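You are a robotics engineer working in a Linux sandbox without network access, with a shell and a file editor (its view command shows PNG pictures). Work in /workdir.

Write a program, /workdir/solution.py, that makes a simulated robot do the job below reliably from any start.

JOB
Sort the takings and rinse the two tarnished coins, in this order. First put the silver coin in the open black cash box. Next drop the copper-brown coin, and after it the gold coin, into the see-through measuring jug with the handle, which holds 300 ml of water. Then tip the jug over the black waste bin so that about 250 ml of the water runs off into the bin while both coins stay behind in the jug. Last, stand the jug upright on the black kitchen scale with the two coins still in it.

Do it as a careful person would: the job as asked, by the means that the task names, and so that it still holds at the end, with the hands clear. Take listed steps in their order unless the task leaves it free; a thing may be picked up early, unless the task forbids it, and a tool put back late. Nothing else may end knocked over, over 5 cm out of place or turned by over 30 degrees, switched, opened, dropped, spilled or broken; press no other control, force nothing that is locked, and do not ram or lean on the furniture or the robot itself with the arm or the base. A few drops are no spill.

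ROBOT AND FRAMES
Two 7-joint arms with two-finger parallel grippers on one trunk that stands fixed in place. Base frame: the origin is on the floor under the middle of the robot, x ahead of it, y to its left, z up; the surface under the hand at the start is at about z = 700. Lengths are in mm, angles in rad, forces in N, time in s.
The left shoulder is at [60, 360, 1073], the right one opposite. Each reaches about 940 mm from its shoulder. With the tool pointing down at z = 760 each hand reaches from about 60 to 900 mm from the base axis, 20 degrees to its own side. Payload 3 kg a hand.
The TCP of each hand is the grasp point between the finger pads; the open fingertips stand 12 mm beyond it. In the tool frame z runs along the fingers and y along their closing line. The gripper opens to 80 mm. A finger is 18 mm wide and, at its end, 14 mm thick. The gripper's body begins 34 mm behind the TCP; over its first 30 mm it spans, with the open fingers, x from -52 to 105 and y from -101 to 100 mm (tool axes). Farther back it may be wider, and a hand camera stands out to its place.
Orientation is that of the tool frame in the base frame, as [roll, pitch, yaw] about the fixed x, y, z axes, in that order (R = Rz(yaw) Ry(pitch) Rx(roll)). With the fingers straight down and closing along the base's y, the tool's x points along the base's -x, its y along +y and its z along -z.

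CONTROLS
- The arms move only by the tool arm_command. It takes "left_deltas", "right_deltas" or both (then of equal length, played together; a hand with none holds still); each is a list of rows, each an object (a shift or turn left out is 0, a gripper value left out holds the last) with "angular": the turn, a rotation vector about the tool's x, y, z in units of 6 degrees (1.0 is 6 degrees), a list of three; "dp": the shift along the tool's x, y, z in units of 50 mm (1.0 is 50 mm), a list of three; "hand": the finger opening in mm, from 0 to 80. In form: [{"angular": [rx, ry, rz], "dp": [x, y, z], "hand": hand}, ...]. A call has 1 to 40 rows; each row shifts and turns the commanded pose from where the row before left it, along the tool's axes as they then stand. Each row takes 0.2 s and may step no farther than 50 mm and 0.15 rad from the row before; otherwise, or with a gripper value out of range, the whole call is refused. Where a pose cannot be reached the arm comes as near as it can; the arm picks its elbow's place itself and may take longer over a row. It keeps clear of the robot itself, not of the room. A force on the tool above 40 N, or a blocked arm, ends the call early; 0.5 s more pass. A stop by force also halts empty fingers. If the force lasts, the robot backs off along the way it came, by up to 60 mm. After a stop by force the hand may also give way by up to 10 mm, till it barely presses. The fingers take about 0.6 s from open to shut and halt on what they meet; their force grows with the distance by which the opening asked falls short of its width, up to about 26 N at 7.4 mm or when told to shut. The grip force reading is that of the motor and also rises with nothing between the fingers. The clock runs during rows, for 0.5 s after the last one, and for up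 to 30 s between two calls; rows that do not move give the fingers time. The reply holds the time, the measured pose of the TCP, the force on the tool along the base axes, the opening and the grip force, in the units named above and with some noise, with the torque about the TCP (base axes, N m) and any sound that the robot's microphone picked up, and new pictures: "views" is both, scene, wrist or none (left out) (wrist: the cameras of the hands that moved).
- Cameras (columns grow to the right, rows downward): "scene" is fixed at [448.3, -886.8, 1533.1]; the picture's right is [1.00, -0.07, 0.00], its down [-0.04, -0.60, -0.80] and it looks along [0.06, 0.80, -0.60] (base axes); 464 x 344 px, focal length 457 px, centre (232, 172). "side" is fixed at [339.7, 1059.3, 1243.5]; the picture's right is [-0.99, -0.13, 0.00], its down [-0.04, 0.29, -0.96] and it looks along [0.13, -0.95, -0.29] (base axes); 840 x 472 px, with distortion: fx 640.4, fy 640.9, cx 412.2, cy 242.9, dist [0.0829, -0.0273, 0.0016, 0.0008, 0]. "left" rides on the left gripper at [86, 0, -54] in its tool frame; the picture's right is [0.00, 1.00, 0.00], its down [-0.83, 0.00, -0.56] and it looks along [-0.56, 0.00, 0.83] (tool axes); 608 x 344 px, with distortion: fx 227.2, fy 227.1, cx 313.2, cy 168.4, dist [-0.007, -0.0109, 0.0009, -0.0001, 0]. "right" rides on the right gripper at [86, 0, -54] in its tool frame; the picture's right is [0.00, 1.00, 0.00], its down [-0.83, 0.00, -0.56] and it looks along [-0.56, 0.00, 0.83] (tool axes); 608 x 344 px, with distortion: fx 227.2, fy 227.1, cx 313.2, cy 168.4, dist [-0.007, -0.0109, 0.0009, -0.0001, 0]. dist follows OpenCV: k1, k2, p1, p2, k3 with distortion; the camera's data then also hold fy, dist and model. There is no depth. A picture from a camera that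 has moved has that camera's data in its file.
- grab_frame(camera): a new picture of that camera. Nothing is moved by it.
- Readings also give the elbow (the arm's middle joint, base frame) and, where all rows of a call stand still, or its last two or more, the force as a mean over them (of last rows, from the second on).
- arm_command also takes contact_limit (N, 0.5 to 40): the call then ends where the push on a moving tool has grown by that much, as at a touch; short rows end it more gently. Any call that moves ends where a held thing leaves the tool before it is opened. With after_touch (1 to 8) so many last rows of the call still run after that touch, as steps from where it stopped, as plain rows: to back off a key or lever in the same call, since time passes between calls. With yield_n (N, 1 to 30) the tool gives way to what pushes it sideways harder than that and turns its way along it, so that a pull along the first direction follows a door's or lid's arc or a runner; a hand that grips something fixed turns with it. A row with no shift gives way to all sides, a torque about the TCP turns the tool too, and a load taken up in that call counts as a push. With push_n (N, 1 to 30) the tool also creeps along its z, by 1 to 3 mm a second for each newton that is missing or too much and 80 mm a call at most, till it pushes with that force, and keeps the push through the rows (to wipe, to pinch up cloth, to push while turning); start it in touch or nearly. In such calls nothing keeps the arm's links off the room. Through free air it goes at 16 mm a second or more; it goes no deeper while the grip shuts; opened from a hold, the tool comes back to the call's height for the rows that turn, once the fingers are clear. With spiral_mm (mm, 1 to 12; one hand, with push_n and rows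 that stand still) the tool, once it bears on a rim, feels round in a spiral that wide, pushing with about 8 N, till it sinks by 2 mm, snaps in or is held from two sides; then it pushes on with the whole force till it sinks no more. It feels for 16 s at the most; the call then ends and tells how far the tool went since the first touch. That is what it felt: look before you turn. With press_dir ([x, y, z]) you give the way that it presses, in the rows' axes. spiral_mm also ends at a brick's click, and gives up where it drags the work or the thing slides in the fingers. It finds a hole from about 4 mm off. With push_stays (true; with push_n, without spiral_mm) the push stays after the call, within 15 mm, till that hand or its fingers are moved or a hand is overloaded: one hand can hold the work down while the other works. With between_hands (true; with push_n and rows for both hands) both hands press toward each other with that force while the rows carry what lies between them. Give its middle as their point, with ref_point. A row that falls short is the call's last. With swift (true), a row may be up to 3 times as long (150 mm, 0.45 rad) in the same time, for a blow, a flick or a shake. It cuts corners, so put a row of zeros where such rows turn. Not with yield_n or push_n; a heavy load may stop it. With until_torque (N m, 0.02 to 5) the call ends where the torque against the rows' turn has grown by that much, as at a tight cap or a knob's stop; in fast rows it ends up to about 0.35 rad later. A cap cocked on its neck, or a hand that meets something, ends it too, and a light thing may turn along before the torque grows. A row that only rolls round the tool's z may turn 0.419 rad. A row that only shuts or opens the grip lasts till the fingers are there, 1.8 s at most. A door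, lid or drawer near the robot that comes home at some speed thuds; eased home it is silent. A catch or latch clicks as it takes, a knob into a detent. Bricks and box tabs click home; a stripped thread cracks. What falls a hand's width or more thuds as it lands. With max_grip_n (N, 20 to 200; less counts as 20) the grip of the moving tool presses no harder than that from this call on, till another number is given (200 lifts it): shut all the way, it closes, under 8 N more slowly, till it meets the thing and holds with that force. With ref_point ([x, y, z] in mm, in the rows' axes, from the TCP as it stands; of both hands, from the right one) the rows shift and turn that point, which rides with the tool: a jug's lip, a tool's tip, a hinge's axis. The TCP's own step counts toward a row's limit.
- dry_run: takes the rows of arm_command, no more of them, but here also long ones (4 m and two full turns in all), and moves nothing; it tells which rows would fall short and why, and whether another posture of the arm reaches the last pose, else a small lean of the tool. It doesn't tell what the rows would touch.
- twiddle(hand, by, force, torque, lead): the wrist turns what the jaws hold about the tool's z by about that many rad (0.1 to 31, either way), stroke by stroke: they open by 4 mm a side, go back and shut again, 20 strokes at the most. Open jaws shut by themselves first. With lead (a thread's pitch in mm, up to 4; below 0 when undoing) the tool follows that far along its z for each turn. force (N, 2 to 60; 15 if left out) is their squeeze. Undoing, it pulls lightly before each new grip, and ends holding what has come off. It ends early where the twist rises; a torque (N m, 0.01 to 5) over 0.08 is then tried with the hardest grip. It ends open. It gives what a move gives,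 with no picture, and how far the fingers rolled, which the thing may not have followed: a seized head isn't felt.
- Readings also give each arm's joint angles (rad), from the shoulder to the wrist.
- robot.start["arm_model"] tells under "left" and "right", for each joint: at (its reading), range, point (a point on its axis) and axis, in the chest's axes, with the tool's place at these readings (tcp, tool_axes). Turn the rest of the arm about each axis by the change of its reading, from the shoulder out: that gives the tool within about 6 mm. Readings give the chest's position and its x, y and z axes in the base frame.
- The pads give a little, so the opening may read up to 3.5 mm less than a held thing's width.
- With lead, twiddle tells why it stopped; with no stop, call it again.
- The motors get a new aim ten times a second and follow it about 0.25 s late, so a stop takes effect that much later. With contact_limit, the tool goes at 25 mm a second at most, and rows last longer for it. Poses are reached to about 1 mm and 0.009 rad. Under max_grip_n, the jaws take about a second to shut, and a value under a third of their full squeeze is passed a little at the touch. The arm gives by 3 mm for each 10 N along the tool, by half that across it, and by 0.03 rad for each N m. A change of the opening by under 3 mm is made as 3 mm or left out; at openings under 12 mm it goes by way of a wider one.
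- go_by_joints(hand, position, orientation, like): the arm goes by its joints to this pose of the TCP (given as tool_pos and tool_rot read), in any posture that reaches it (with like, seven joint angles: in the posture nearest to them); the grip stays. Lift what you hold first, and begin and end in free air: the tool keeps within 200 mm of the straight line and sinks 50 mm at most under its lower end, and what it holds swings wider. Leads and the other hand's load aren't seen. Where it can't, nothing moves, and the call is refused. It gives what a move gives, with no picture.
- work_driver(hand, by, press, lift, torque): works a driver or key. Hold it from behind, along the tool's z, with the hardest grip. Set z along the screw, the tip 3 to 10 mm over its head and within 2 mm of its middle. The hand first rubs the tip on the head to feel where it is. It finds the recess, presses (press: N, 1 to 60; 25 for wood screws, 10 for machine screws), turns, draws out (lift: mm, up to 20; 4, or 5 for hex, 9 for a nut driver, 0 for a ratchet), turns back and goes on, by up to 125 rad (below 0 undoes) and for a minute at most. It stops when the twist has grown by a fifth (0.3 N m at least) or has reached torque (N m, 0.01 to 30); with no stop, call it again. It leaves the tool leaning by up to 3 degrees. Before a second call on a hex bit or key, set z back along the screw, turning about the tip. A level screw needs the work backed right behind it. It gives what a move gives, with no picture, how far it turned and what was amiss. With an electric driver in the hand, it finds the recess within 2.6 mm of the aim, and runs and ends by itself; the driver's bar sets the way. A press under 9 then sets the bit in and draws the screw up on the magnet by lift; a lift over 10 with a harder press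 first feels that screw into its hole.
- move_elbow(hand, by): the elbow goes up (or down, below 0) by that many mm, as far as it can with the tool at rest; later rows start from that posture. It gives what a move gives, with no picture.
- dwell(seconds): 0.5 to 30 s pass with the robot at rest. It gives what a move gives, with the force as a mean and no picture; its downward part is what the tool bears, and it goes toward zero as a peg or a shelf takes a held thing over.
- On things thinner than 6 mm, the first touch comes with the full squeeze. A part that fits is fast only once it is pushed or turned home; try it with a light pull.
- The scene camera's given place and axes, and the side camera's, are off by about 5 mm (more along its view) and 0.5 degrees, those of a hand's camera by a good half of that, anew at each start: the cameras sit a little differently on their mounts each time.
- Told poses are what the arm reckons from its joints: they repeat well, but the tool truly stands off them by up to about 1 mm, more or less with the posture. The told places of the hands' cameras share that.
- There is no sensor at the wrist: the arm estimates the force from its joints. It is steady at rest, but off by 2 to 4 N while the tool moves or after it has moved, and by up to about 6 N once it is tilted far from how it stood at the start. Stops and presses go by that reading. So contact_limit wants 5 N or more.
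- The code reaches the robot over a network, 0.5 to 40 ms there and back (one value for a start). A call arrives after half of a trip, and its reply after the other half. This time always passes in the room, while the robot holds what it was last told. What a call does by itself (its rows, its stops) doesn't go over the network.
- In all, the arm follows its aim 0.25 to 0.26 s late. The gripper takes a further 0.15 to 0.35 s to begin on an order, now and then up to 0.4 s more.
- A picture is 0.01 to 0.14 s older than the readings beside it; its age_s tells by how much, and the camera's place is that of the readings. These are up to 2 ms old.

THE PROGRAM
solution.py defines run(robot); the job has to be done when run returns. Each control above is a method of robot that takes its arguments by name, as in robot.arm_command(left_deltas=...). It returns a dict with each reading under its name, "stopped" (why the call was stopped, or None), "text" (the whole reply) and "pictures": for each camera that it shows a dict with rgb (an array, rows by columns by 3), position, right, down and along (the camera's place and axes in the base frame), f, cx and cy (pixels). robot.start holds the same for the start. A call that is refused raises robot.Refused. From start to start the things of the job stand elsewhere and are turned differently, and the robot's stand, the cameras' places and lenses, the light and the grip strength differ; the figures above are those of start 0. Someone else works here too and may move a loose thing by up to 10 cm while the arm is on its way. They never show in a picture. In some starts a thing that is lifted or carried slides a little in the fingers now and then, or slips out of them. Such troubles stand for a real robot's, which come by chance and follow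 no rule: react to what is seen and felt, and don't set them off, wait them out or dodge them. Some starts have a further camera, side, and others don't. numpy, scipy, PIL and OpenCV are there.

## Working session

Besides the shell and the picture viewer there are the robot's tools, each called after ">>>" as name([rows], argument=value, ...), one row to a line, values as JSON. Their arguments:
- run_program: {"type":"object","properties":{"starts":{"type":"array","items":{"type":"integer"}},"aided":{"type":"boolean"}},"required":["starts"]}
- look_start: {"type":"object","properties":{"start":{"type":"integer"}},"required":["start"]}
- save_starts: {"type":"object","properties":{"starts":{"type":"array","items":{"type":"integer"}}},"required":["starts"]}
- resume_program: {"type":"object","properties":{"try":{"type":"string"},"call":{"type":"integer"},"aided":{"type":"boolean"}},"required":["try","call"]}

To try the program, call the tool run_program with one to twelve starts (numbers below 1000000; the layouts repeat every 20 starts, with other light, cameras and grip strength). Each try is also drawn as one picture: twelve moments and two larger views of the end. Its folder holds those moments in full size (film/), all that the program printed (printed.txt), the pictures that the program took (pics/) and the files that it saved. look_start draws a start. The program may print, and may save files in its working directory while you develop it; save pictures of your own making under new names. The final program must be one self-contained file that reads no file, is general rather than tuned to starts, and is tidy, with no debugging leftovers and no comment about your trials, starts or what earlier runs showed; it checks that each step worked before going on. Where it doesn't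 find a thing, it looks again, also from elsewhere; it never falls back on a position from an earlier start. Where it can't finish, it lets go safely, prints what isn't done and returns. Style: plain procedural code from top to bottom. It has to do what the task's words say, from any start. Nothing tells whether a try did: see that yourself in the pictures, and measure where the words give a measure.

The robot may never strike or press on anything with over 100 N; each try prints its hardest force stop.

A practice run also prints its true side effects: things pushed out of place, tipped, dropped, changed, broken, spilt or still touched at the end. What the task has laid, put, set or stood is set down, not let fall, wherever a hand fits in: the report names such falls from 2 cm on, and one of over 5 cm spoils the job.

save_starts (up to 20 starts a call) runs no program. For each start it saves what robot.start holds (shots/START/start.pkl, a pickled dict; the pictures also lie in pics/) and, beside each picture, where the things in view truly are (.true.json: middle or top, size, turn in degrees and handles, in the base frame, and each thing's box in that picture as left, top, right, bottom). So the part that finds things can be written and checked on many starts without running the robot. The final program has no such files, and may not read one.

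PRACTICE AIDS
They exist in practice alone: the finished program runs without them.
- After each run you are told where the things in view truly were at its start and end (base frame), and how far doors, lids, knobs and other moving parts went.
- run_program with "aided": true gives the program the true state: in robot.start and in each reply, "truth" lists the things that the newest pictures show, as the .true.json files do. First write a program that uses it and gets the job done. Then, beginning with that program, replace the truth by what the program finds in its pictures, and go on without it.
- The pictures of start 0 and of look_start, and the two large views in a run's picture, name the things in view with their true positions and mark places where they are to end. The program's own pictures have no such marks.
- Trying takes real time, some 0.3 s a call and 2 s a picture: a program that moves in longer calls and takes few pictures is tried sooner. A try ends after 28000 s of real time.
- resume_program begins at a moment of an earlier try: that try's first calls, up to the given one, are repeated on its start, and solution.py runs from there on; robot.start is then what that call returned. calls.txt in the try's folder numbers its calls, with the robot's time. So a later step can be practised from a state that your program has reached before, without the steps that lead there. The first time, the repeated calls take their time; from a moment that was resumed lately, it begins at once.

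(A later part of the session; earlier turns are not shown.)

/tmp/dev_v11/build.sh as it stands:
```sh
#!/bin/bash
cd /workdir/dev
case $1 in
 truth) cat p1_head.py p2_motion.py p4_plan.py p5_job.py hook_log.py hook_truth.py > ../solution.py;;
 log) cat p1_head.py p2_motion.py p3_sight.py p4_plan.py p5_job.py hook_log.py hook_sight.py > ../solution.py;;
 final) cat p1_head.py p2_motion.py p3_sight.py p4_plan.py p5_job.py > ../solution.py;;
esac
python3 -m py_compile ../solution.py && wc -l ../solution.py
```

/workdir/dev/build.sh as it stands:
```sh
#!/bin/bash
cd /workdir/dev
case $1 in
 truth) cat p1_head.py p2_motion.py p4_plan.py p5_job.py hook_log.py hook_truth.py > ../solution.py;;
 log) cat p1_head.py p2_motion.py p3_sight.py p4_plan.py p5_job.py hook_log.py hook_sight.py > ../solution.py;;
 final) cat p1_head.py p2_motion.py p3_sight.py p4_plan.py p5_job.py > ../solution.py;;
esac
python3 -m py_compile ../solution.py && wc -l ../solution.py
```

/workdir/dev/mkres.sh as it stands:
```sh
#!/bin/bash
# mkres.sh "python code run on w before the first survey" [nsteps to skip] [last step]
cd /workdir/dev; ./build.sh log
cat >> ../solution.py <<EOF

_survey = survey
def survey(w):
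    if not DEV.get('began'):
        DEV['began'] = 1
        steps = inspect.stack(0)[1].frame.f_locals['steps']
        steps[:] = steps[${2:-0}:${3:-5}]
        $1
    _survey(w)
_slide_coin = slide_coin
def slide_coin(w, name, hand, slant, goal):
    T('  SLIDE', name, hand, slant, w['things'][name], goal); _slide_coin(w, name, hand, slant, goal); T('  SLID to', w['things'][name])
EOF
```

```bash
cd /workdir; cut -c1-220 runs/014_start50/trace.txt | tail -60; cat runs/011_start50/calls.txt | sed -n 60,85p | cut -c1-120
```

```text
1 53.4 set_opening<survey<survey<run right 1 [606.1, -324.3, 930.5] [-3.141, 0.002, 3.14] F [0.2, -0.6, 0.3] w 79.5 q [0.23, 0.19, -0.17, 2.22, 0.05, 0.73, 0.03]  
5 56.4 move<reach<travel<park right 11 [521.2, -561.0, 1280.5] [3.14, 0.355, -1.89] F [-1.6, 0.8, 0.3] w 79.5 q [0.16, -0.16, -0.64, 1.69, 0.26, 1.63, -1.72]  
6 59.5 move<reach<travel<survey left 12 [418.8, 169.5, 1200.8] [3.14, -0.253, -3.045] F [-0.9, 0.8, -1.2] w 80.1 q [-0.16, -0.39, 0.48, 2.06, 0.26, 1.67, 0.36]  
8 61.7 move<reach<travel<survey left 7 [650.4, 201.5, 1180.2] [3.141, -0.216, 3.097] F [0.8, 0.7, -1.5] w 80.1 q [-0.13, 0.36, 0.48, 1.31, -0.1, 1.72, 0.3]  
10 64.7 move<reach<travel<park left 11 [521.6, 560.4, 1278.8] [-3.141, 0.354, 1.887] F [0.3, -0.2, -0.4] w 80.1 q [-0.48, -0.12, -0.07, 1.69, 0.34, 1.65, -1.79]  
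11 67.9 move<reach<travel<survey right 12 [419.2, -170.0, 1199.0] [-3.138, -0.251, 3.04] F [-1.3, -0.7, 0.2] w 79.5 q [0.12, -0.35, 0.26, 2.07, 0.19, 1.65, 0.44]  
13 70.1 move<reach<travel<survey right 7 [650.3, -199.9, 1179.6] [-3.142, -0.225, -3.087] F [-1.3, -1.4, 0.7] w 79.5 q [0.08, 0.34, 0.21, 1.3, -0.02, 1.72, 0.24]  
  SURVEY missing [] ['silver e2.0 y0', 'bin e0.6 y0', 'jug e1.3 y-0', 'scale e2.1 y-0', 'box e1.5 y-0', 'copper e3.2 y0', 'gold e1.8 y0'] {'silver': [680.25, -327.95, 0.0], 'bin': [509.51, 350.36, 0.0], 'jug': [519.16, -
  PINCH silver [ 680. -328.    0.] -10.55 right [ 6.02 -0.26]
  SLIDE silver right (np.float64(2.107873947321308), 0.5, -0.28) [ 680.25018963 -327.95406678    0.        ] [ 720.25018963 -327.95406678  704.        ]
15 81.1 set_opening<touch_coin<slide_coin<slide_coin right 1 [650.1, -199.7, 1179.9] [3.142, -0.223, -3.089] F [-1.2, -1.1, 0.5] w 0.0 q [0.08, 0.34, 0.21, 1.31, -0.02, 1.72, 0.24]  
16 85.3 move<reach<travel<touch_coin right 17 [735.9, -365.1, 832.3] [2.866, 0.503, -1.035] F [-0.7, 0.9, 1.5] w 0.0 q [-0.26, 1.12, 0.34, 0.94, -0.06, 1.63, -2.19]  
  check jug 4.0 jug e2.4 y-1 [149.4    0.58]
20 86.8 move<reach<touch_coin<slide_coin right 1 [734.6, -365.7, 832.3] [2.865, 0.501, -1.031] F [-0.5, 0.5, 0.1] w 0.0 q [-0.26, 1.11, 0.34, 0.96, -0.06, 1.62, -2.19]  
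  check silver 1.3 silver e1.1 y0 
22 88.1 move<reach<touch_coin<slide_coin right 2 [712.6, -352.3, 790.8] [2.857, 0.497, -1.035] F [-1.4, -1.2, 0.4] w 0.0 q [-0.27, 1.07, 0.35, 1.14, -0.06, 1.47, -2.18]  
  check silver 0.7 silver e1.1 y0 
24 91.3 move<reach<touch_coin<slide_coin right 11 [673.3, -332.0, 730.0] [2.857, 0.497, -1.035] F [-1.3, -0.4, -0.5] w 0.0 q [-0.29, 1.05, 0.35, 1.37, -0.06, 1.27, -2.17]  
25 92.0 move<reach<touch_coin<slide_coin right 1 [673.5, -331.6, 729.9] [2.866, 0.501, -1.032] F [-0.9, -0.1, -0.6] w 0.0 q [-0.29, 1.05, 0.35, 1.37, -0.06, 1.26, -2.18]  
26 94.2 move<touch_down<touch_coin<slide_coin right 11 [675.2, -331.6, 723.1] [2.866, 0.501, -1.032] F [-0.4, -0.7, 0.9] w 0.0 q [-0.29, 1.07, 0.35, 1.36, -0.06, 1.26, -2.18] stopped in row 8 (right hand): the force on t
   TRUTH silver moved [ 683. -327.] -> [ 720. -328.] [720.0, -328.0, 705.0] 165.0 180
27 97.1 move<slide_coin<slide_coin<move_coin right 12 [713.0, -332.2, 722.4] [2.868, 0.501, -1.04] F [-5.2, -2.2, 3.2] w 0.0 q [-0.24, 1.21, 0.34, 1.08, -0.07, 1.4, -2.17]  
28 99.2 move<slide_coin<slide_coin<move_coin right 11 [755.2, -354.9, 803.9] [2.866, 0.501, -1.031] F [-2.3, -1.9, -0.9] w 0.0 q [-0.15, 1.42, 0.32, 0.43, -0.06, 1.82, -2.19]  
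  SLID to [ 718.84338124 -328.03937619    0.        ]
  PINCH silver [ 719. -328.    0.] -1.02 right [ 5.63 -0.17]
29 100.9 set_opening<touch_coin<pick_up_coin<move_coin right 1 [754.9, -355.0, 804.1] [2.864, 0.501, -1.031] F [-2.1, -2.0, -0.8] w 42.0 q [-0.15, 1.42, 0.32, 0.44, -0.06, 1.82, -2.19]  
30 106.8 move<reach<travel<touch_coin right 25 [731.9, -338.0, 845.6] [-3.14, -0.169, 2.485] F [-0.2, 0.1, -0.2] w 42.0 q [0.19, 0.74, -0.22, 1.57, 0.3, 1.0, 0.49]  
  check jug 2.2 jug e0.6 y-2 [172.65   0.7 ]
34 108.1 move<reach<touch_coin<pick_up_coin right 1 [732.6, -338.5, 845.3] [-3.14, -0.169, 2.485] F [0.0, -0.3, -0.3] w 42.0 q [0.19, 0.74, -0.22, 1.56, 0.3, 1.01, 0.49]  
  check silver 0.7 silver e2.3 y0 
36 110.1 move<reach<touch_coin<pick_up_coin right 6 [718.8, -328.6, 744.9] [-3.14, -0.17, 2.487] F [-1.3, -0.7, 1.6] w 42.0 q [0.18, 0.89, -0.18, 1.58, 0.34, 0.84, 0.47]  
  check silver 1.0 silver e1.4 y0 
38 111.9 move<reach<touch_coin<pick_up_coin right 4 [716.5, -325.1, 724.4] [3.135, -0.171, 2.489] F [-1.1, 0.1, 1.0] w 42.0 q [0.18, 0.93, -0.16, 1.57, 0.35, 0.8, 0.46]  
39 112.6 move<reach<touch_coin<pick_up_coin right 1 [716.2, -325.9, 724.5] [-3.14, -0.169, 2.487] F [-1.1, 0.0, 0.8] w 42.0 q [0.18, 0.93, -0.17, 1.57, 0.34, 0.81, 0.47]  
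40 114.9 move<touch_down<touch_coin<pick_up_coin right 11 [715.7, -325.6, 717.1] [-3.14, -0.169, 2.487] F [-1.6, -0.8, 1.6] w 42.0 q [0.18, 0.95, -0.17, 1.57, 0.35, 0.8, 0.46] stopped in row 9 (right hand): the force on 
41 116.5 set_opening<pick_up_coin<move_coin<run right 1 [715.7, -325.5, 717.1] [-3.14, -0.169, 2.487] F [-1.3, -0.7, 1.2] w 19.3 q [0.18, 0.95, -0.17, 1.57, 0.35, 0.8, 0.46]  
   TRUTH silver moved [ 720. -328.] -> [ 722. -330.] [722.0, -330.0, 717.0] 165.0 180
42 118.0 move<pick_up_coin<move_coin<run right 5 [717.3, -327.6, 729.3] [-3.14, -0.169, 2.487] F [-0.9, -1.0, -0.5] w 19.3 q [0.18, 0.92, -0.17, 1.57, 0.34, 0.82, 0.47]  
   TRUTH silver moved [ 722. -330.] -> [ 727. -333.] [727.0, -333.0, 750.0] 165.0 180
43 119.3 move<pick_up_coin<move_coin<run right 4 [722.2, -330.5, 762.0] [-3.14, -0.169, 2.487] F [-1.2, -0.3, -0.7] w 19.3 q [0.18, 0.87, -0.18, 1.58, 0.33, 0.87, 0.48]  
44 120.5 move<reach<deliver_coin<move_coin right 1 [721.9, -330.9, 786.0] [-3.141, -0.175, 2.487] F [-1.1, 0.4, 0.7] w 19.6 q [0.18, 0.82, -0.19, 1.59, 0.32, 0.9, 0.48]  
  check box 0.0 box e1.0 y-0 [537.34   0.75]
   TRUTH silver moved [ 725. -332.] -> [ 744. -331.] [744.0, -331.0, 741.0] 41.0 169
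48 128.7 move<deliver_coin<move_coin<run right 36 [747.9, -328.8, 751.6] [3.138, -0.005, 0.534] F [-0.9, -0.5, 1.5] w 19.6 q [-0.38, 0.98, 0.5, 1.56, -0.62, 0.76, -3.28]  
49 130.6 move<deliver_coin<move_coin<run right 7 [747.2, -329.1, 724.2] [-3.138, 0.0, 0.541] F [-0.6, -0.6, 0.6] w 19.6 q [-0.37, 1.04, 0.49, 1.52, -0.64, 0.74, -3.29]  
50 131.7 set_opening<deliver_coin<move_coin<run right 1 [747.2, -329.1, 724.2] [-3.138, 0.0, 0.541] F [-0.6, -0.6, 0.5] w 31.6 q [-0.37, 1.04, 0.49, 1.52, -0.64, 0.74, -3.29]  
52 134.6 move<deliver_coin<move_coin<run right 7 [747.8, -328.8, 833.9] [-3.138, -0.002, 0.541] F [-0.8, -0.1, 0.1] w 31.6 q [-0.42, 0.83, 0.56, 1.61, -0.53, 0.87, -3.34]  
  arrived silver released True -> True calls 1 [743.0, -331.0, 705.0] 
54 139.6 move<reach<travel<park right 19 [521.6, -559.7, 1281.8] [3.137, 0.346, -1.897] F [-1.3, -0.7, 0.7] w 31.6 q [-0.84, -0.13, 0.26, 1.68, 0.37, 1.67, -1.8]  
60 85.9 s dwell
61 87.8 s arm_command
62 87.8 s grab_frame
63 92.9 s arm_command
64 98.4 s arm_command
65 98.5 s grab_frame
66 98.5 s grab_frame
67 98.5 s grab_frame
68 100.4 s arm_command
69 100.5 s grab_frame
70 102.5 s arm_command
71 102.5 s grab_frame
72 104.7 s arm_command
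73 107.5 s arm_command
74 107.5 s grab_frame
75 107.5 s grab_frame
76 107.5 s grab_frame
77 108.8 s arm_command
78 108.8 s grab_frame
79 109.8 s arm_command
80 114.4 s arm_command
81 114.4 s grab_frame
82 114.4 s grab_frame
83 114.5 s grab_frame
84 115.7 s arm_command
85 115.7 s grab_frame
```

View /workdir/runs/014_start50/film.png

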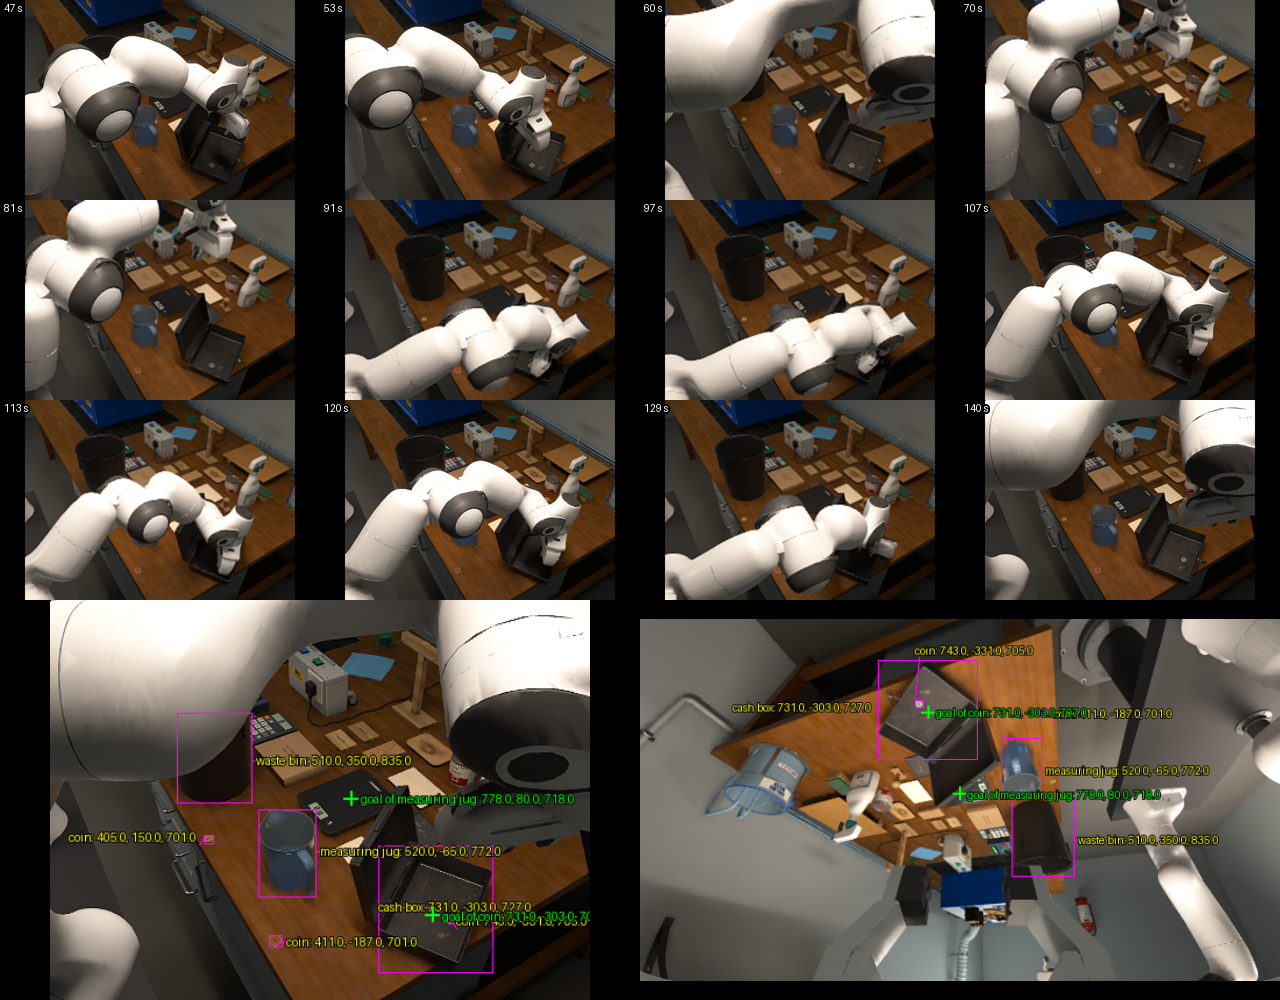

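```bash
cd /workdir; grep -n "TRUTH gold\|check gold\|^7[0-9] \|^6[0-9] " runs/011_start50/trace.txt | cut -c1-170 | head -30; cd dev; ./mkres.sh "w['coins'][:] = ['gold']" 2 3
```

```text
49:61 87.8 move<deliver_coin<move_coin<run left 7 [514.6, -57.1, 943.6] [3.135, 0.005, -2.354] F [0.8, -0.5, -1.9] w 37.0 q [0.27, 0.4, 0.51, 1.93, -0.25, 0.88, 1.7]  
51:63 92.9 move<reach<travel<park left 17 [522.4, 560.7, 1278.8] [-3.138, 0.349, 1.885] F [0.3, -0.9, 1.2] w 37.0 q [-0.01, -0.13, -0.49, 1.69, 0.28, 1.64, -1.74]  
52:64 98.4 move<reach<travel<pick_up_coin right 20 [402.2, 149.1, 842.9] [3.138, 0.002, -3.011] F [0.1, -0.2, 0.1] w 41.7 q [0.58, 0.56, 0.4, 1.97, -0.34, 0.67, 1.07]  
54:68 100.4 move<reach<pick_up_coin<move_coin right 1 [401.8, 151.0, 840.5] [-3.138, -0.005, -3.01] F [-0.4, -0.4, 0.3] w 41.7 q [0.59, 0.57, 0.4, 1.96, -0.34, 0.69, 1.07
55:  check gold 2.4 gold e1.4 y0 
56:   TRUTH gold moved [405. 150.] -> [409. 209.] [409.0, 209.0, 701.0] -92.0 0
57:70 102.5 move<reach<pick_up_coin<move_coin right 6 [405.1, 147.9, 740.0] [3.14, -0.002, -3.011] F [-0.6, -0.7, 0.3] w 41.7 q [0.66, 0.78, 0.3, 1.9, -0.42, 0.52, 1.12] 
58:  check gold 57.1 gold e5.7 y0 
59:   TRUTH gold moved [409. 211.] -> [412. 247.] [412.0, 247.0, 701.0] -92.0 0
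60:72 104.7 move<pick_up_coin<move_coin<run right 6 [403.6, 148.8, 842.0] [-3.138, 0.007, -3.011] F [0.0, -0.6, -0.1] w 41.7 q [0.61, 0.56, 0.38, 1.97, -0.33, 0.67, 1.07]
61:73 107.5 move<reach<travel<pick_up_coin right 7 [401.9, 197.9, 842.1] [3.14, 0.101, -2.224] F [0.2, 0.4, 0.7] w 41.7 q [0.54, 0.67, 0.51, 1.86, -0.53, 0.64, 0.44]  
63:77 108.8 move<reach<pick_up_coin<move_coin right 1 [400.5, 198.5, 843.1] [3.14, 0.101, -2.227] F [0.2, 1.0, -0.1] w 41.7 q [0.54, 0.66, 0.51, 1.86, -0.53, 0.64, 0.45] 
64:  check gold 39.6 gold e2.0 y0 
65:79 109.8 move<pick_up_coin<move_coin<run right 1 [401.3, 197.5, 841.6] [3.14, 0.101, -2.226] F [-0.7, 0.6, 0.1] w 41.7 q [0.54, 0.67, 0.51, 1.87, -0.53, 0.64, 0.45]  
69:  check gold 0.9 gold e1.7 y0 
71:  check gold 0.0 gold e1.7 y0 
75:   TRUTH gold moved [412. 247.] -> [428. 253.] [428.0, 253.0, 701.0] -92.0 0
82:  check gold 17.3 gold e1.7 y0 
1524 ../solution.py
```

>>> resume_program(try="011_start50", call=76, aided=true)

```text
start 50: the program ran to its end; ended at 194 s after 57 calls; force stops 0; side effects: coin was dropped, not set down; picture: runs/015_start50/film.png
truly, at the start (base frame, mm): coin middle [410.0, -107.0, 701.0], turned 115.0 degrees; cash box middle [730.0, -303.0, 726.0], turned 31.0 degrees; coin middle [411.0, -187.0, 701.0], turned -161.0 degrees; measuring jug middle [520.0, -65.0, 772.0], turned -90.0 degrees; coin middle [405.0, 150.0, 701.0], turned -90.0 degrees; waste bin middle [510.0, 350.0, 835.0], turned -90.0 degrees; kitchen scale pan top [778.0, 80.0, 718.0], turned -90.0 degrees
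truly, at the end (base frame, mm): coin middle [682.0, -327.0, 705.0], turned 166.0 degrees; cash box middle [730.0, -303.0, 727.0], turned 31.0 degrees; coin middle [515.0, -57.0, 705.0], turned -123.0 degrees; measuring jug middle [520.0, -65.0, 772.0], turned -90.0 degrees; waste bin middle [510.0, 350.0, 835.0], turned -90.0 degrees; kitchen scale pan top [778.0, 80.0, 718.0], turned -90.0 degrees
truly, parts that move: cash box lid turns from 0 (shut) to 105 (open) degrees: 105 at the start, 105 to 105 on the way, 105 at the end; cash box key turns from 0 (shut) to 90 (open) degrees: 0 at the start, 0 to 0 on the way, 0 at the end; cupboard door turns from 0 (shut) to 110 (open) degrees: 0 at the start, 0 to 0 on the way, 0 at the end; mailer lid turns from 0 (shut) to 125 (open) degrees: -0 at the start, -0 to -0 on the way, -0 at the end; equals key slides from 0 (shut) to 2 (open) mm: -0 at the start, -0 to -0 on the way, -0 at the end; plus key slides from 0 (shut) to 2 (open) mm: -0 at the start, -0 to -0 on the way, -0 at the end; minus key slides from 0 (shut) to 2 (open) mm: -0 at the start, -0 to -0 on the way, -0 at the end; three key slides from 0 (shut) to 2 (open) mm: -0 at the start, -0 to -0 on the way, -0 at the end
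Done: the gold coin into the jug
```

```bash
cd /workdir; cut -c1-200 runs/015_start50/trace.txt | tail -52
```

```text
1 109.3 set_opening<survey<survey<run left 1 [522.6, 561.0, 1278.6] [3.14, 0.351, 1.887] F [0.8, -1.2, 0.6] w 79.5 q [-0.01, -0.14, -0.49, 1.69, 0.28, 1.63, -1.74]  
2 110.4 set_opening<survey<survey<run right 1 [401.2, 198.6, 842.9] [3.14, 0.101, -2.225] F [0.1, -0.1, 0.6] w 79.5 q [0.56, 0.66, 0.49, 1.86, -0.51, 0.64, 0.43]  
6 115.5 move<reach<travel<park right 21 [520.6, -559.6, 1279.7] [3.136, 0.349, -1.897] F [-1.6, 1.2, 1.4] w 79.5 q [-0.28, -0.13, -0.24, 1.69, 0.31, 1.65, -1.76]  
7 118.6 move<reach<travel<survey left 12 [419.7, 169.2, 1200.9] [3.138, -0.253, -3.041] F [0.6, 1.5, -1.1] w 79.5 q [-0.01, -0.36, 0.36, 2.06, 0.22, 1.66, 0.41]  
9 120.9 move<reach<travel<survey left 7 [651.2, 200.7, 1179.8] [-3.135, -0.222, 3.096] F [0.3, -0.2, 0.0] w 79.5 q [-0.01, 0.35, 0.33, 1.3, -0.05, 1.72, 0.26]  
11 124.0 move<reach<travel<park left 11 [520.3, 560.7, 1280.8] [3.135, 0.347, 1.878] F [-1.2, -1.2, 0.5] w 79.5 q [-0.34, -0.13, -0.2, 1.7, 0.31, 1.64, -1.78]  
12 127.1 move<reach<travel<survey right 12 [418.2, -170.9, 1199.6] [-3.136, -0.246, 3.042] F [0.3, 0.1, -0.9] w 79.5 q [-0.32, -0.44, 0.61, 2.06, 0.31, 1.69, 0.3]  
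14 129.2 move<reach<travel<survey right 7 [650.9, -199.1, 1179.5] [3.138, -0.22, -3.089] F [-1.5, -0.1, 0.7] w 79.5 q [-0.24, 0.4, 0.65, 1.3, -0.16, 1.73, 0.33]  
  SURVEY missing [] ['bin e1.0 y0', 'jug e1.2 y-0', 'scale e2.9 y-0', 'box e1.4 y-0', 'gold e1.6 y0'] {'bin': [509.22, 349.43, 0.0], 'jug': [519.11, -51.57, -1.58], 'scale': [775.14, 80.27, -1.58], 'b
  PINCH gold [412. 246.   0.] -1.63 right [0.79 0.38]
  SLIDE gold right (np.float64(1.0582349748186908), 0.5, -0.28) [411.50334776 245.51125966   0.        ] [411.50334776 165.51125966 700.        ]
16 139.8 set_opening<touch_coin<slide_coin<slide_coin right 1 [650.7, -199.3, 1179.4] [3.138, -0.218, -3.089] F [-1.2, -0.2, 0.5] w 0.0 q [-0.24, 0.39, 0.65, 1.31, -0.16, 1.72, 0.33]  
17 143.6 move<reach<travel<touch_coin right 14 [404.8, 179.2, 829.8] [2.857, 0.498, -2.082] F [-1.0, -0.9, 0.9] w 0.0 q [0.23, 0.76, 0.68, 2.13, -0.38, 0.01, -0.08]  
  check jug 4.1 jug e1.8 y-2 [339.41   0.83]
21 144.8 move<reach<touch_coin<slide_coin right 1 [406.6, 179.7, 828.0] [2.866, 0.497, -2.081] F [-1.6, 0.2, 0.5] w 0.0 q [0.24, 0.76, 0.67, 2.13, -0.38, 0.01, -0.07]  
  check gold 0.0 gold e1.6 y0 
23 145.9 move<reach<touch_coin<slide_coin right 2 [405.3, 206.4, 786.1] [2.864, 0.505, -2.087] F [-0.6, -0.8, 1.9] w 0.0 q [0.38, 0.87, 0.57, 2.01, -0.38, -0.04, -0.06]  
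  check gold 0.0 gold e1.6 y0 
25 149.1 move<reach<touch_coin<slide_coin right 11 [403.7, 249.9, 726.3] [2.853, 0.501, -2.082] F [-1.9, 0.8, 0.8] w 0.0 q [0.51, 1.07, 0.51, 1.78, -0.37, -0.02, -0.08]  
26 149.8 move<reach<touch_coin<slide_coin right 1 [404.7, 249.7, 725.9] [2.864, 0.503, -2.087] F [-2.4, 1.2, 0.9] w 0.0 q [0.52, 1.06, 0.49, 1.78, -0.36, -0.03, -0.07]  
27 152.1 move<touch_down<touch_coin<slide_coin right 11 [404.4, 249.8, 718.9] [2.864, 0.503, -2.085] F [-1.7, 1.3, 3.4] w 0.0 q [0.53, 1.08, 0.48, 1.77, -0.36, -0.04, -0.07] stopped in row 9 (right ha
   TRUTH gold moved [411. 247.] -> [411. 168.] [411.0, 168.0, 701.0] -92.0 0
28 157.0 move<slide_coin<slide_coin<move_coin right 22 [404.2, 170.9, 718.2] [2.866, 0.497, -2.084] F [-2.0, 3.0, 5.0] w 0.0 q [0.38, 0.99, 0.49, 2.02, -0.42, -0.15, -0.11]  
29 159.7 move<slide_coin<slide_coin<move_coin right 11 [406.0, 100.5, 834.9] [2.864, 0.496, -2.086] F [-1.3, -0.6, 1.1] w 0.0 q [-0.02, 0.68, 0.78, 2.34, -0.45, -0.04, -0.11]  
  SLID to [411.30334776 166.61125966   0.        ]
  PINCH gold [411. 167.   0.] 0.0 right [0.39 0.  ]
30 161.2 set_opening<touch_coin<pick_up_coin<move_coin right 1 [406.1, 100.1, 834.6] [2.864, 0.496, -2.086] F [-1.2, -0.5, 1.1] w 42.0 q [-0.02, 0.68, 0.78, 2.34, -0.45, -0.04, -0.11]  
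31 163.7 lift_elbow<travel<touch_coin<pick_up_coin right 0 [406.1, 100.9, 834.9] [2.863, 0.497, -2.086] F [-1.2, 0.4, 0.7] w 42.0 q [0.45, 0.48, 0.52, 2.23, 1.22, 0.14, -1.45]  
32 166.0 move<reach<travel<touch_coin right 8 [411.0, 165.4, 841.7] [-3.14, 0.005, -2.747] F [-0.9, -0.4, -0.4] w 42.0 q [1.4, 0.62, -0.44, 1.89, 0.37, 0.71, 0.35]  
  check jug 2.3 jug e0.7 y-1 [501.14   0.8 ]
36 167.3 move<reach<touch_coin<pick_up_coin right 1 [411.5, 166.1, 841.6] [3.142, -0.007, -2.745] F [-0.7, 0.4, -0.1] w 42.0 q [1.39, 0.62, -0.43, 1.88, 0.38, 0.73, 0.34]  
  check gold 1.5 gold e1.7 y0 
38 169.2 move<reach<touch_coin<pick_up_coin right 6 [410.8, 166.0, 740.2] [3.138, -0.002, -2.754] F [-0.7, -0.5, 1.0] w 42.0 q [1.33, 0.83, -0.35, 1.82, 0.48, 0.58, 0.29]  
  check gold 0.5 gold e1.3 y0 
40 171.0 move<reach<touch_coin<pick_up_coin right 4 [411.5, 166.0, 718.8] [-3.136, 0.004, -2.745] F [-0.9, 0.1, 0.8] w 42.0 q [1.32, 0.88, -0.33, 1.79, 0.49, 0.55, 0.28]  
41 171.7 move<reach<touch_coin<pick_up_coin right 1 [410.0, 165.4, 719.1] [3.14, 0.0, -2.75] F [-1.1, -0.4, -0.1] w 42.0 q [1.31, 0.88, -0.33, 1.8, 0.49, 0.55, 0.28]  
42 172.4 move<reach<touch_coin<pick_up_coin right 1 [410.7, 166.1, 719.0] [3.141, 0.0, -2.75] F [-1.2, -0.2, 0.2] w 42.0 q [1.31, 0.88, -0.33, 1.79, 0.49, 0.55, 0.28]  
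43 174.5 move<touch_down<touch_coin<pick_up_coin right 11 [410.4, 166.3, 712.0] [3.141, 0.0, -2.75] F [-1.4, -0.4, 1.0] w 42.0 q [1.31, 0.89, -0.32, 1.78, 0.49, 0.54, 0.28] stopped in row 8 (right han
44 175.6 set_opening<pick_up_coin<move_coin<run right 1 [410.4, 166.3, 712.0] [3.141, 0.0, -2.75] F [-1.2, -0.1, 0.6] w 21.3 q [1.31, 0.89, -0.32, 1.78, 0.49, 0.54, 0.28]  
45 177.1 move<pick_up_coin<move_coin<run right 5 [410.5, 166.3, 724.0] [3.141, 0.0, -2.75] F [-1.1, -0.5, 0.6] w 21.3 q [1.31, 0.87, -0.33, 1.8, 0.48, 0.56, 0.29]  
46 178.4 move<pick_up_coin<move_coin<run right 4 [410.8, 164.7, 756.9] [3.141, 0.0, -2.75] F [-0.6, -0.5, 0.4] w 21.3 q [1.33, 0.79, -0.35, 1.84, 0.46, 0.6, 0.3]  
   TRUTH gold moved [411. 166.] -> [516. -41.] [516.0, -41.0, 932.0] 5.0 0
47 182.0 move<reach<deliver_coin<move_coin right 14 [515.9, -42.2, 942.7] [3.142, 0.002, -1.049] F [-0.2, 0.0, 0.7] w 21.3 q [0.82, 0.2, -0.21, 2.18, 0.06, 0.77, -1.52]  
  check jug 2.2 jug e1.1 y-0 [1.0309e+03 8.4000e-01]
51 184.1 move<deliver_coin<move_coin<run right 5 [515.4, -40.8, 861.5] [-3.14, 0.0, -1.04] F [0.3, -1.2, 0.8] w 21.3 q [0.83, 0.36, -0.21, 2.2, 0.13, 0.59, -1.58]  
52 186.0 move<deliver_coin<move_coin<run right 7 [514.4, -41.0, 832.6] [-3.14, 0.0, -1.049] F [-0.9, -1.2, 1.7] w 21.3 q [0.81, 0.42, -0.19, 2.2, 0.16, 0.53, -1.59]  
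   TRUTH gold moved [514. -40.] -> [514. -31.] [514.0, -31.0, 705.0] 0.0 0
53 187.1 set_opening<deliver_coin<move_coin<run right 1 [514.5, -40.9, 832.6] [3.136, -0.003, -1.049] F [-0.7, -0.8, 1.4] w 34.2 q [0.82, 0.42, -0.2, 2.19, 0.15, 0.55, -1.58]  
55 190.0 move<deliver_coin<move_coin<run right 7 [514.4, -41.6, 942.9] [3.136, -0.003, -1.049] F [0.1, -0.8, 0.1] w 34.2 q [0.83, 0.2, -0.22, 2.18, 0.05, 0.78, -1.52]  
  arrived gold released True -> True calls 1 [514.0, -31.0, 705.0] 
57 194.2 move<reach<travel<park right 15 [518.9, -560.6, 1279.7] [-3.142, 0.354, -1.889] F [-1.4, 1.1, 1.0] w 34.2 q [0.41, -0.21, -0.85, 1.7, 0.2, 1.61, -1.67]  
```

View /workdir/runs/015_start50/film.png

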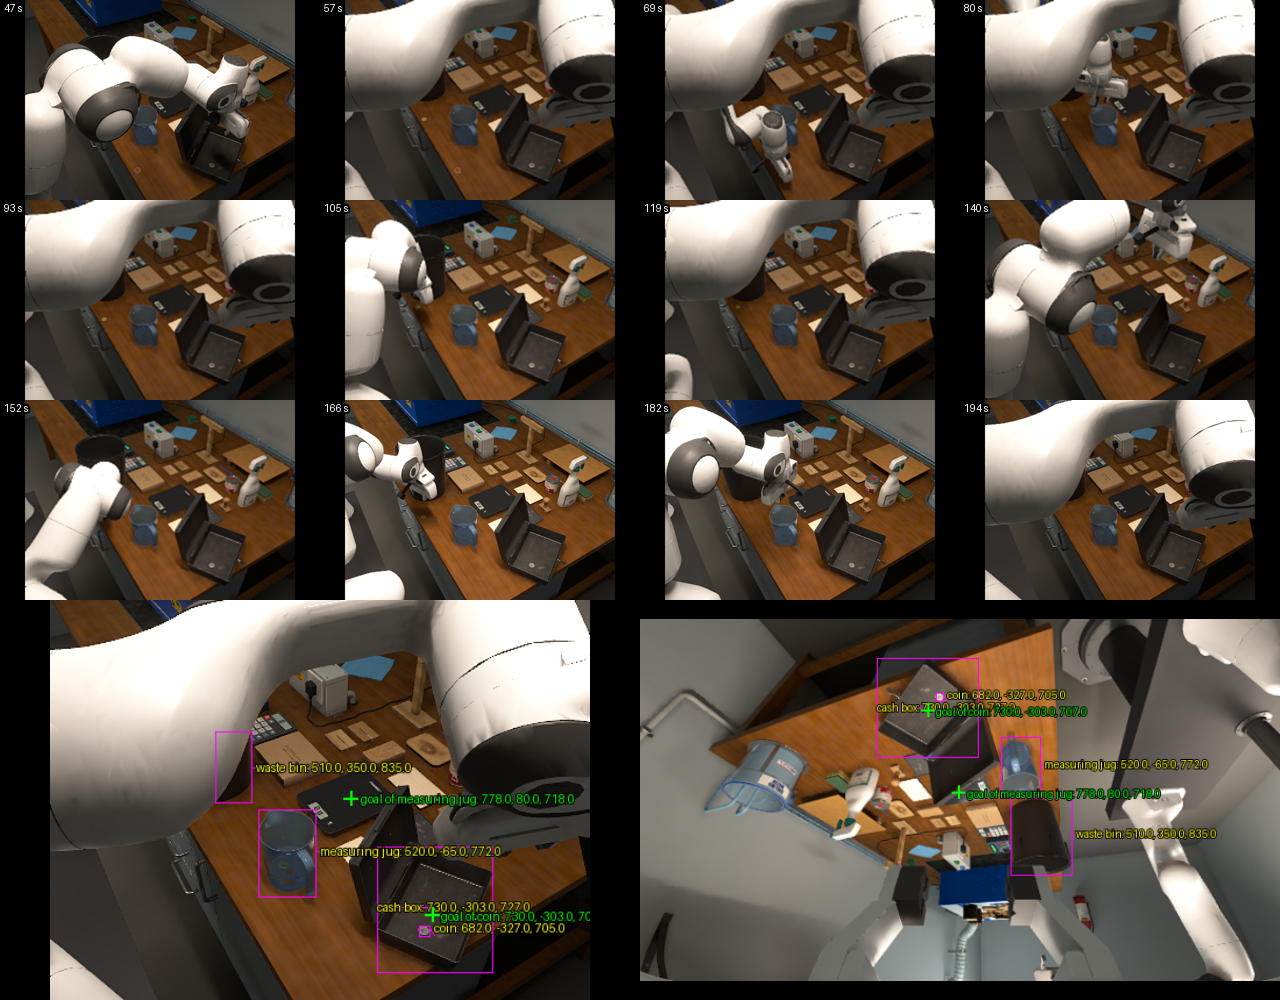

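```bash
cd /workdir/dev; ./mkres.sh "steps[:] = [('shift', shift_jug, ('gold',)), steps[2]]" 0 5
```

```text
1524 ../solution.py
```

>>> run_program(starts=[44], aided=true)

```text
start 44: the program ran to its end; ended at 95 s after 59 calls; force stops 0; side effects: none; picture: runs/016_start44/film.png
truly, at the start (base frame, mm): coin middle [447.0, 167.0, 701.0], turned -174.0 degrees; cash box middle [603.0, -239.0, 726.0], turned -23.0 degrees; coin middle [334.0, 40.0, 701.0], turned 114.0 degrees; measuring jug middle [560.0, 107.0, 772.0], turned 134.0 degrees; coin middle [640.0, 350.0, 701.0], turned -135.0 degrees; waste bin middle [856.0, 417.0, 835.0], turned -135.0 degrees; kitchen scale pan top [854.0, 37.0, 718.0], turned -135.0 degrees; cash box lid middle [653.0, -119.0, 834.0], turned to 105.0 degrees (shut 0.0, open 105.0)
truly, at the end (base frame, mm): coin middle [447.0, 167.0, 701.0], turned -174.0 degrees; cash box middle [603.0, -239.0, 726.0], turned -23.0 degrees; coin middle [334.0, 40.0, 701.0], turned 114.0 degrees; measuring jug middle [617.0, 125.0, 772.0], turned 132.0 degrees; coin middle [631.0, 126.0, 705.0], turned -75.0 degrees; waste bin middle [856.0, 417.0, 835.0], turned -135.0 degrees; kitchen scale pan top [854.0, 37.0, 718.0], turned -135.0 degrees
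truly, parts that move: cash box lid turns from 0 (shut) to 105 (open) degrees: 105 at the start, 105 to 105 on the way, 105 at the end; glass cleaner trigger turns from 0 (shut) to 20 (open) degrees: -0 at the start, -0 to -0 on the way, -0 at the end; kitchen scale tare button slides from 0 (shut) to 2 (open) mm: -0 at the start, -0 to -0 on the way, -0 at the end; cupboard door turns from 0 (shut) to 110 (open) degrees: 0 at the start, 0 to 0 on the way, 0 at the end; mailer lid turns from 0 (shut) to 125 (open) degrees: -0 at the start, -0 to -0 on the way, -0 at the end; equals key slides from 0 (shut) to 2 (open) mm: -0 at the start, -0 to -0 on the way, -0 at the end; plus key slides from 0 (shut) to 2 (open) mm: -0 at the start, -0 to -0 on the way, -0 at the end; minus key slides from 0 (shut) to 2 (open) mm: -0 at the start, -0 to -0 on the way, -0 at the end
Done: shift
Done: the gold coin into the jug
```

```bash
cd /workdir/dev; ./build.sh log; rm -rf /tmp/dev_v17; cp -r /workdir/dev /tmp/dev_v17
```

```text
1524 ../solution.py
```

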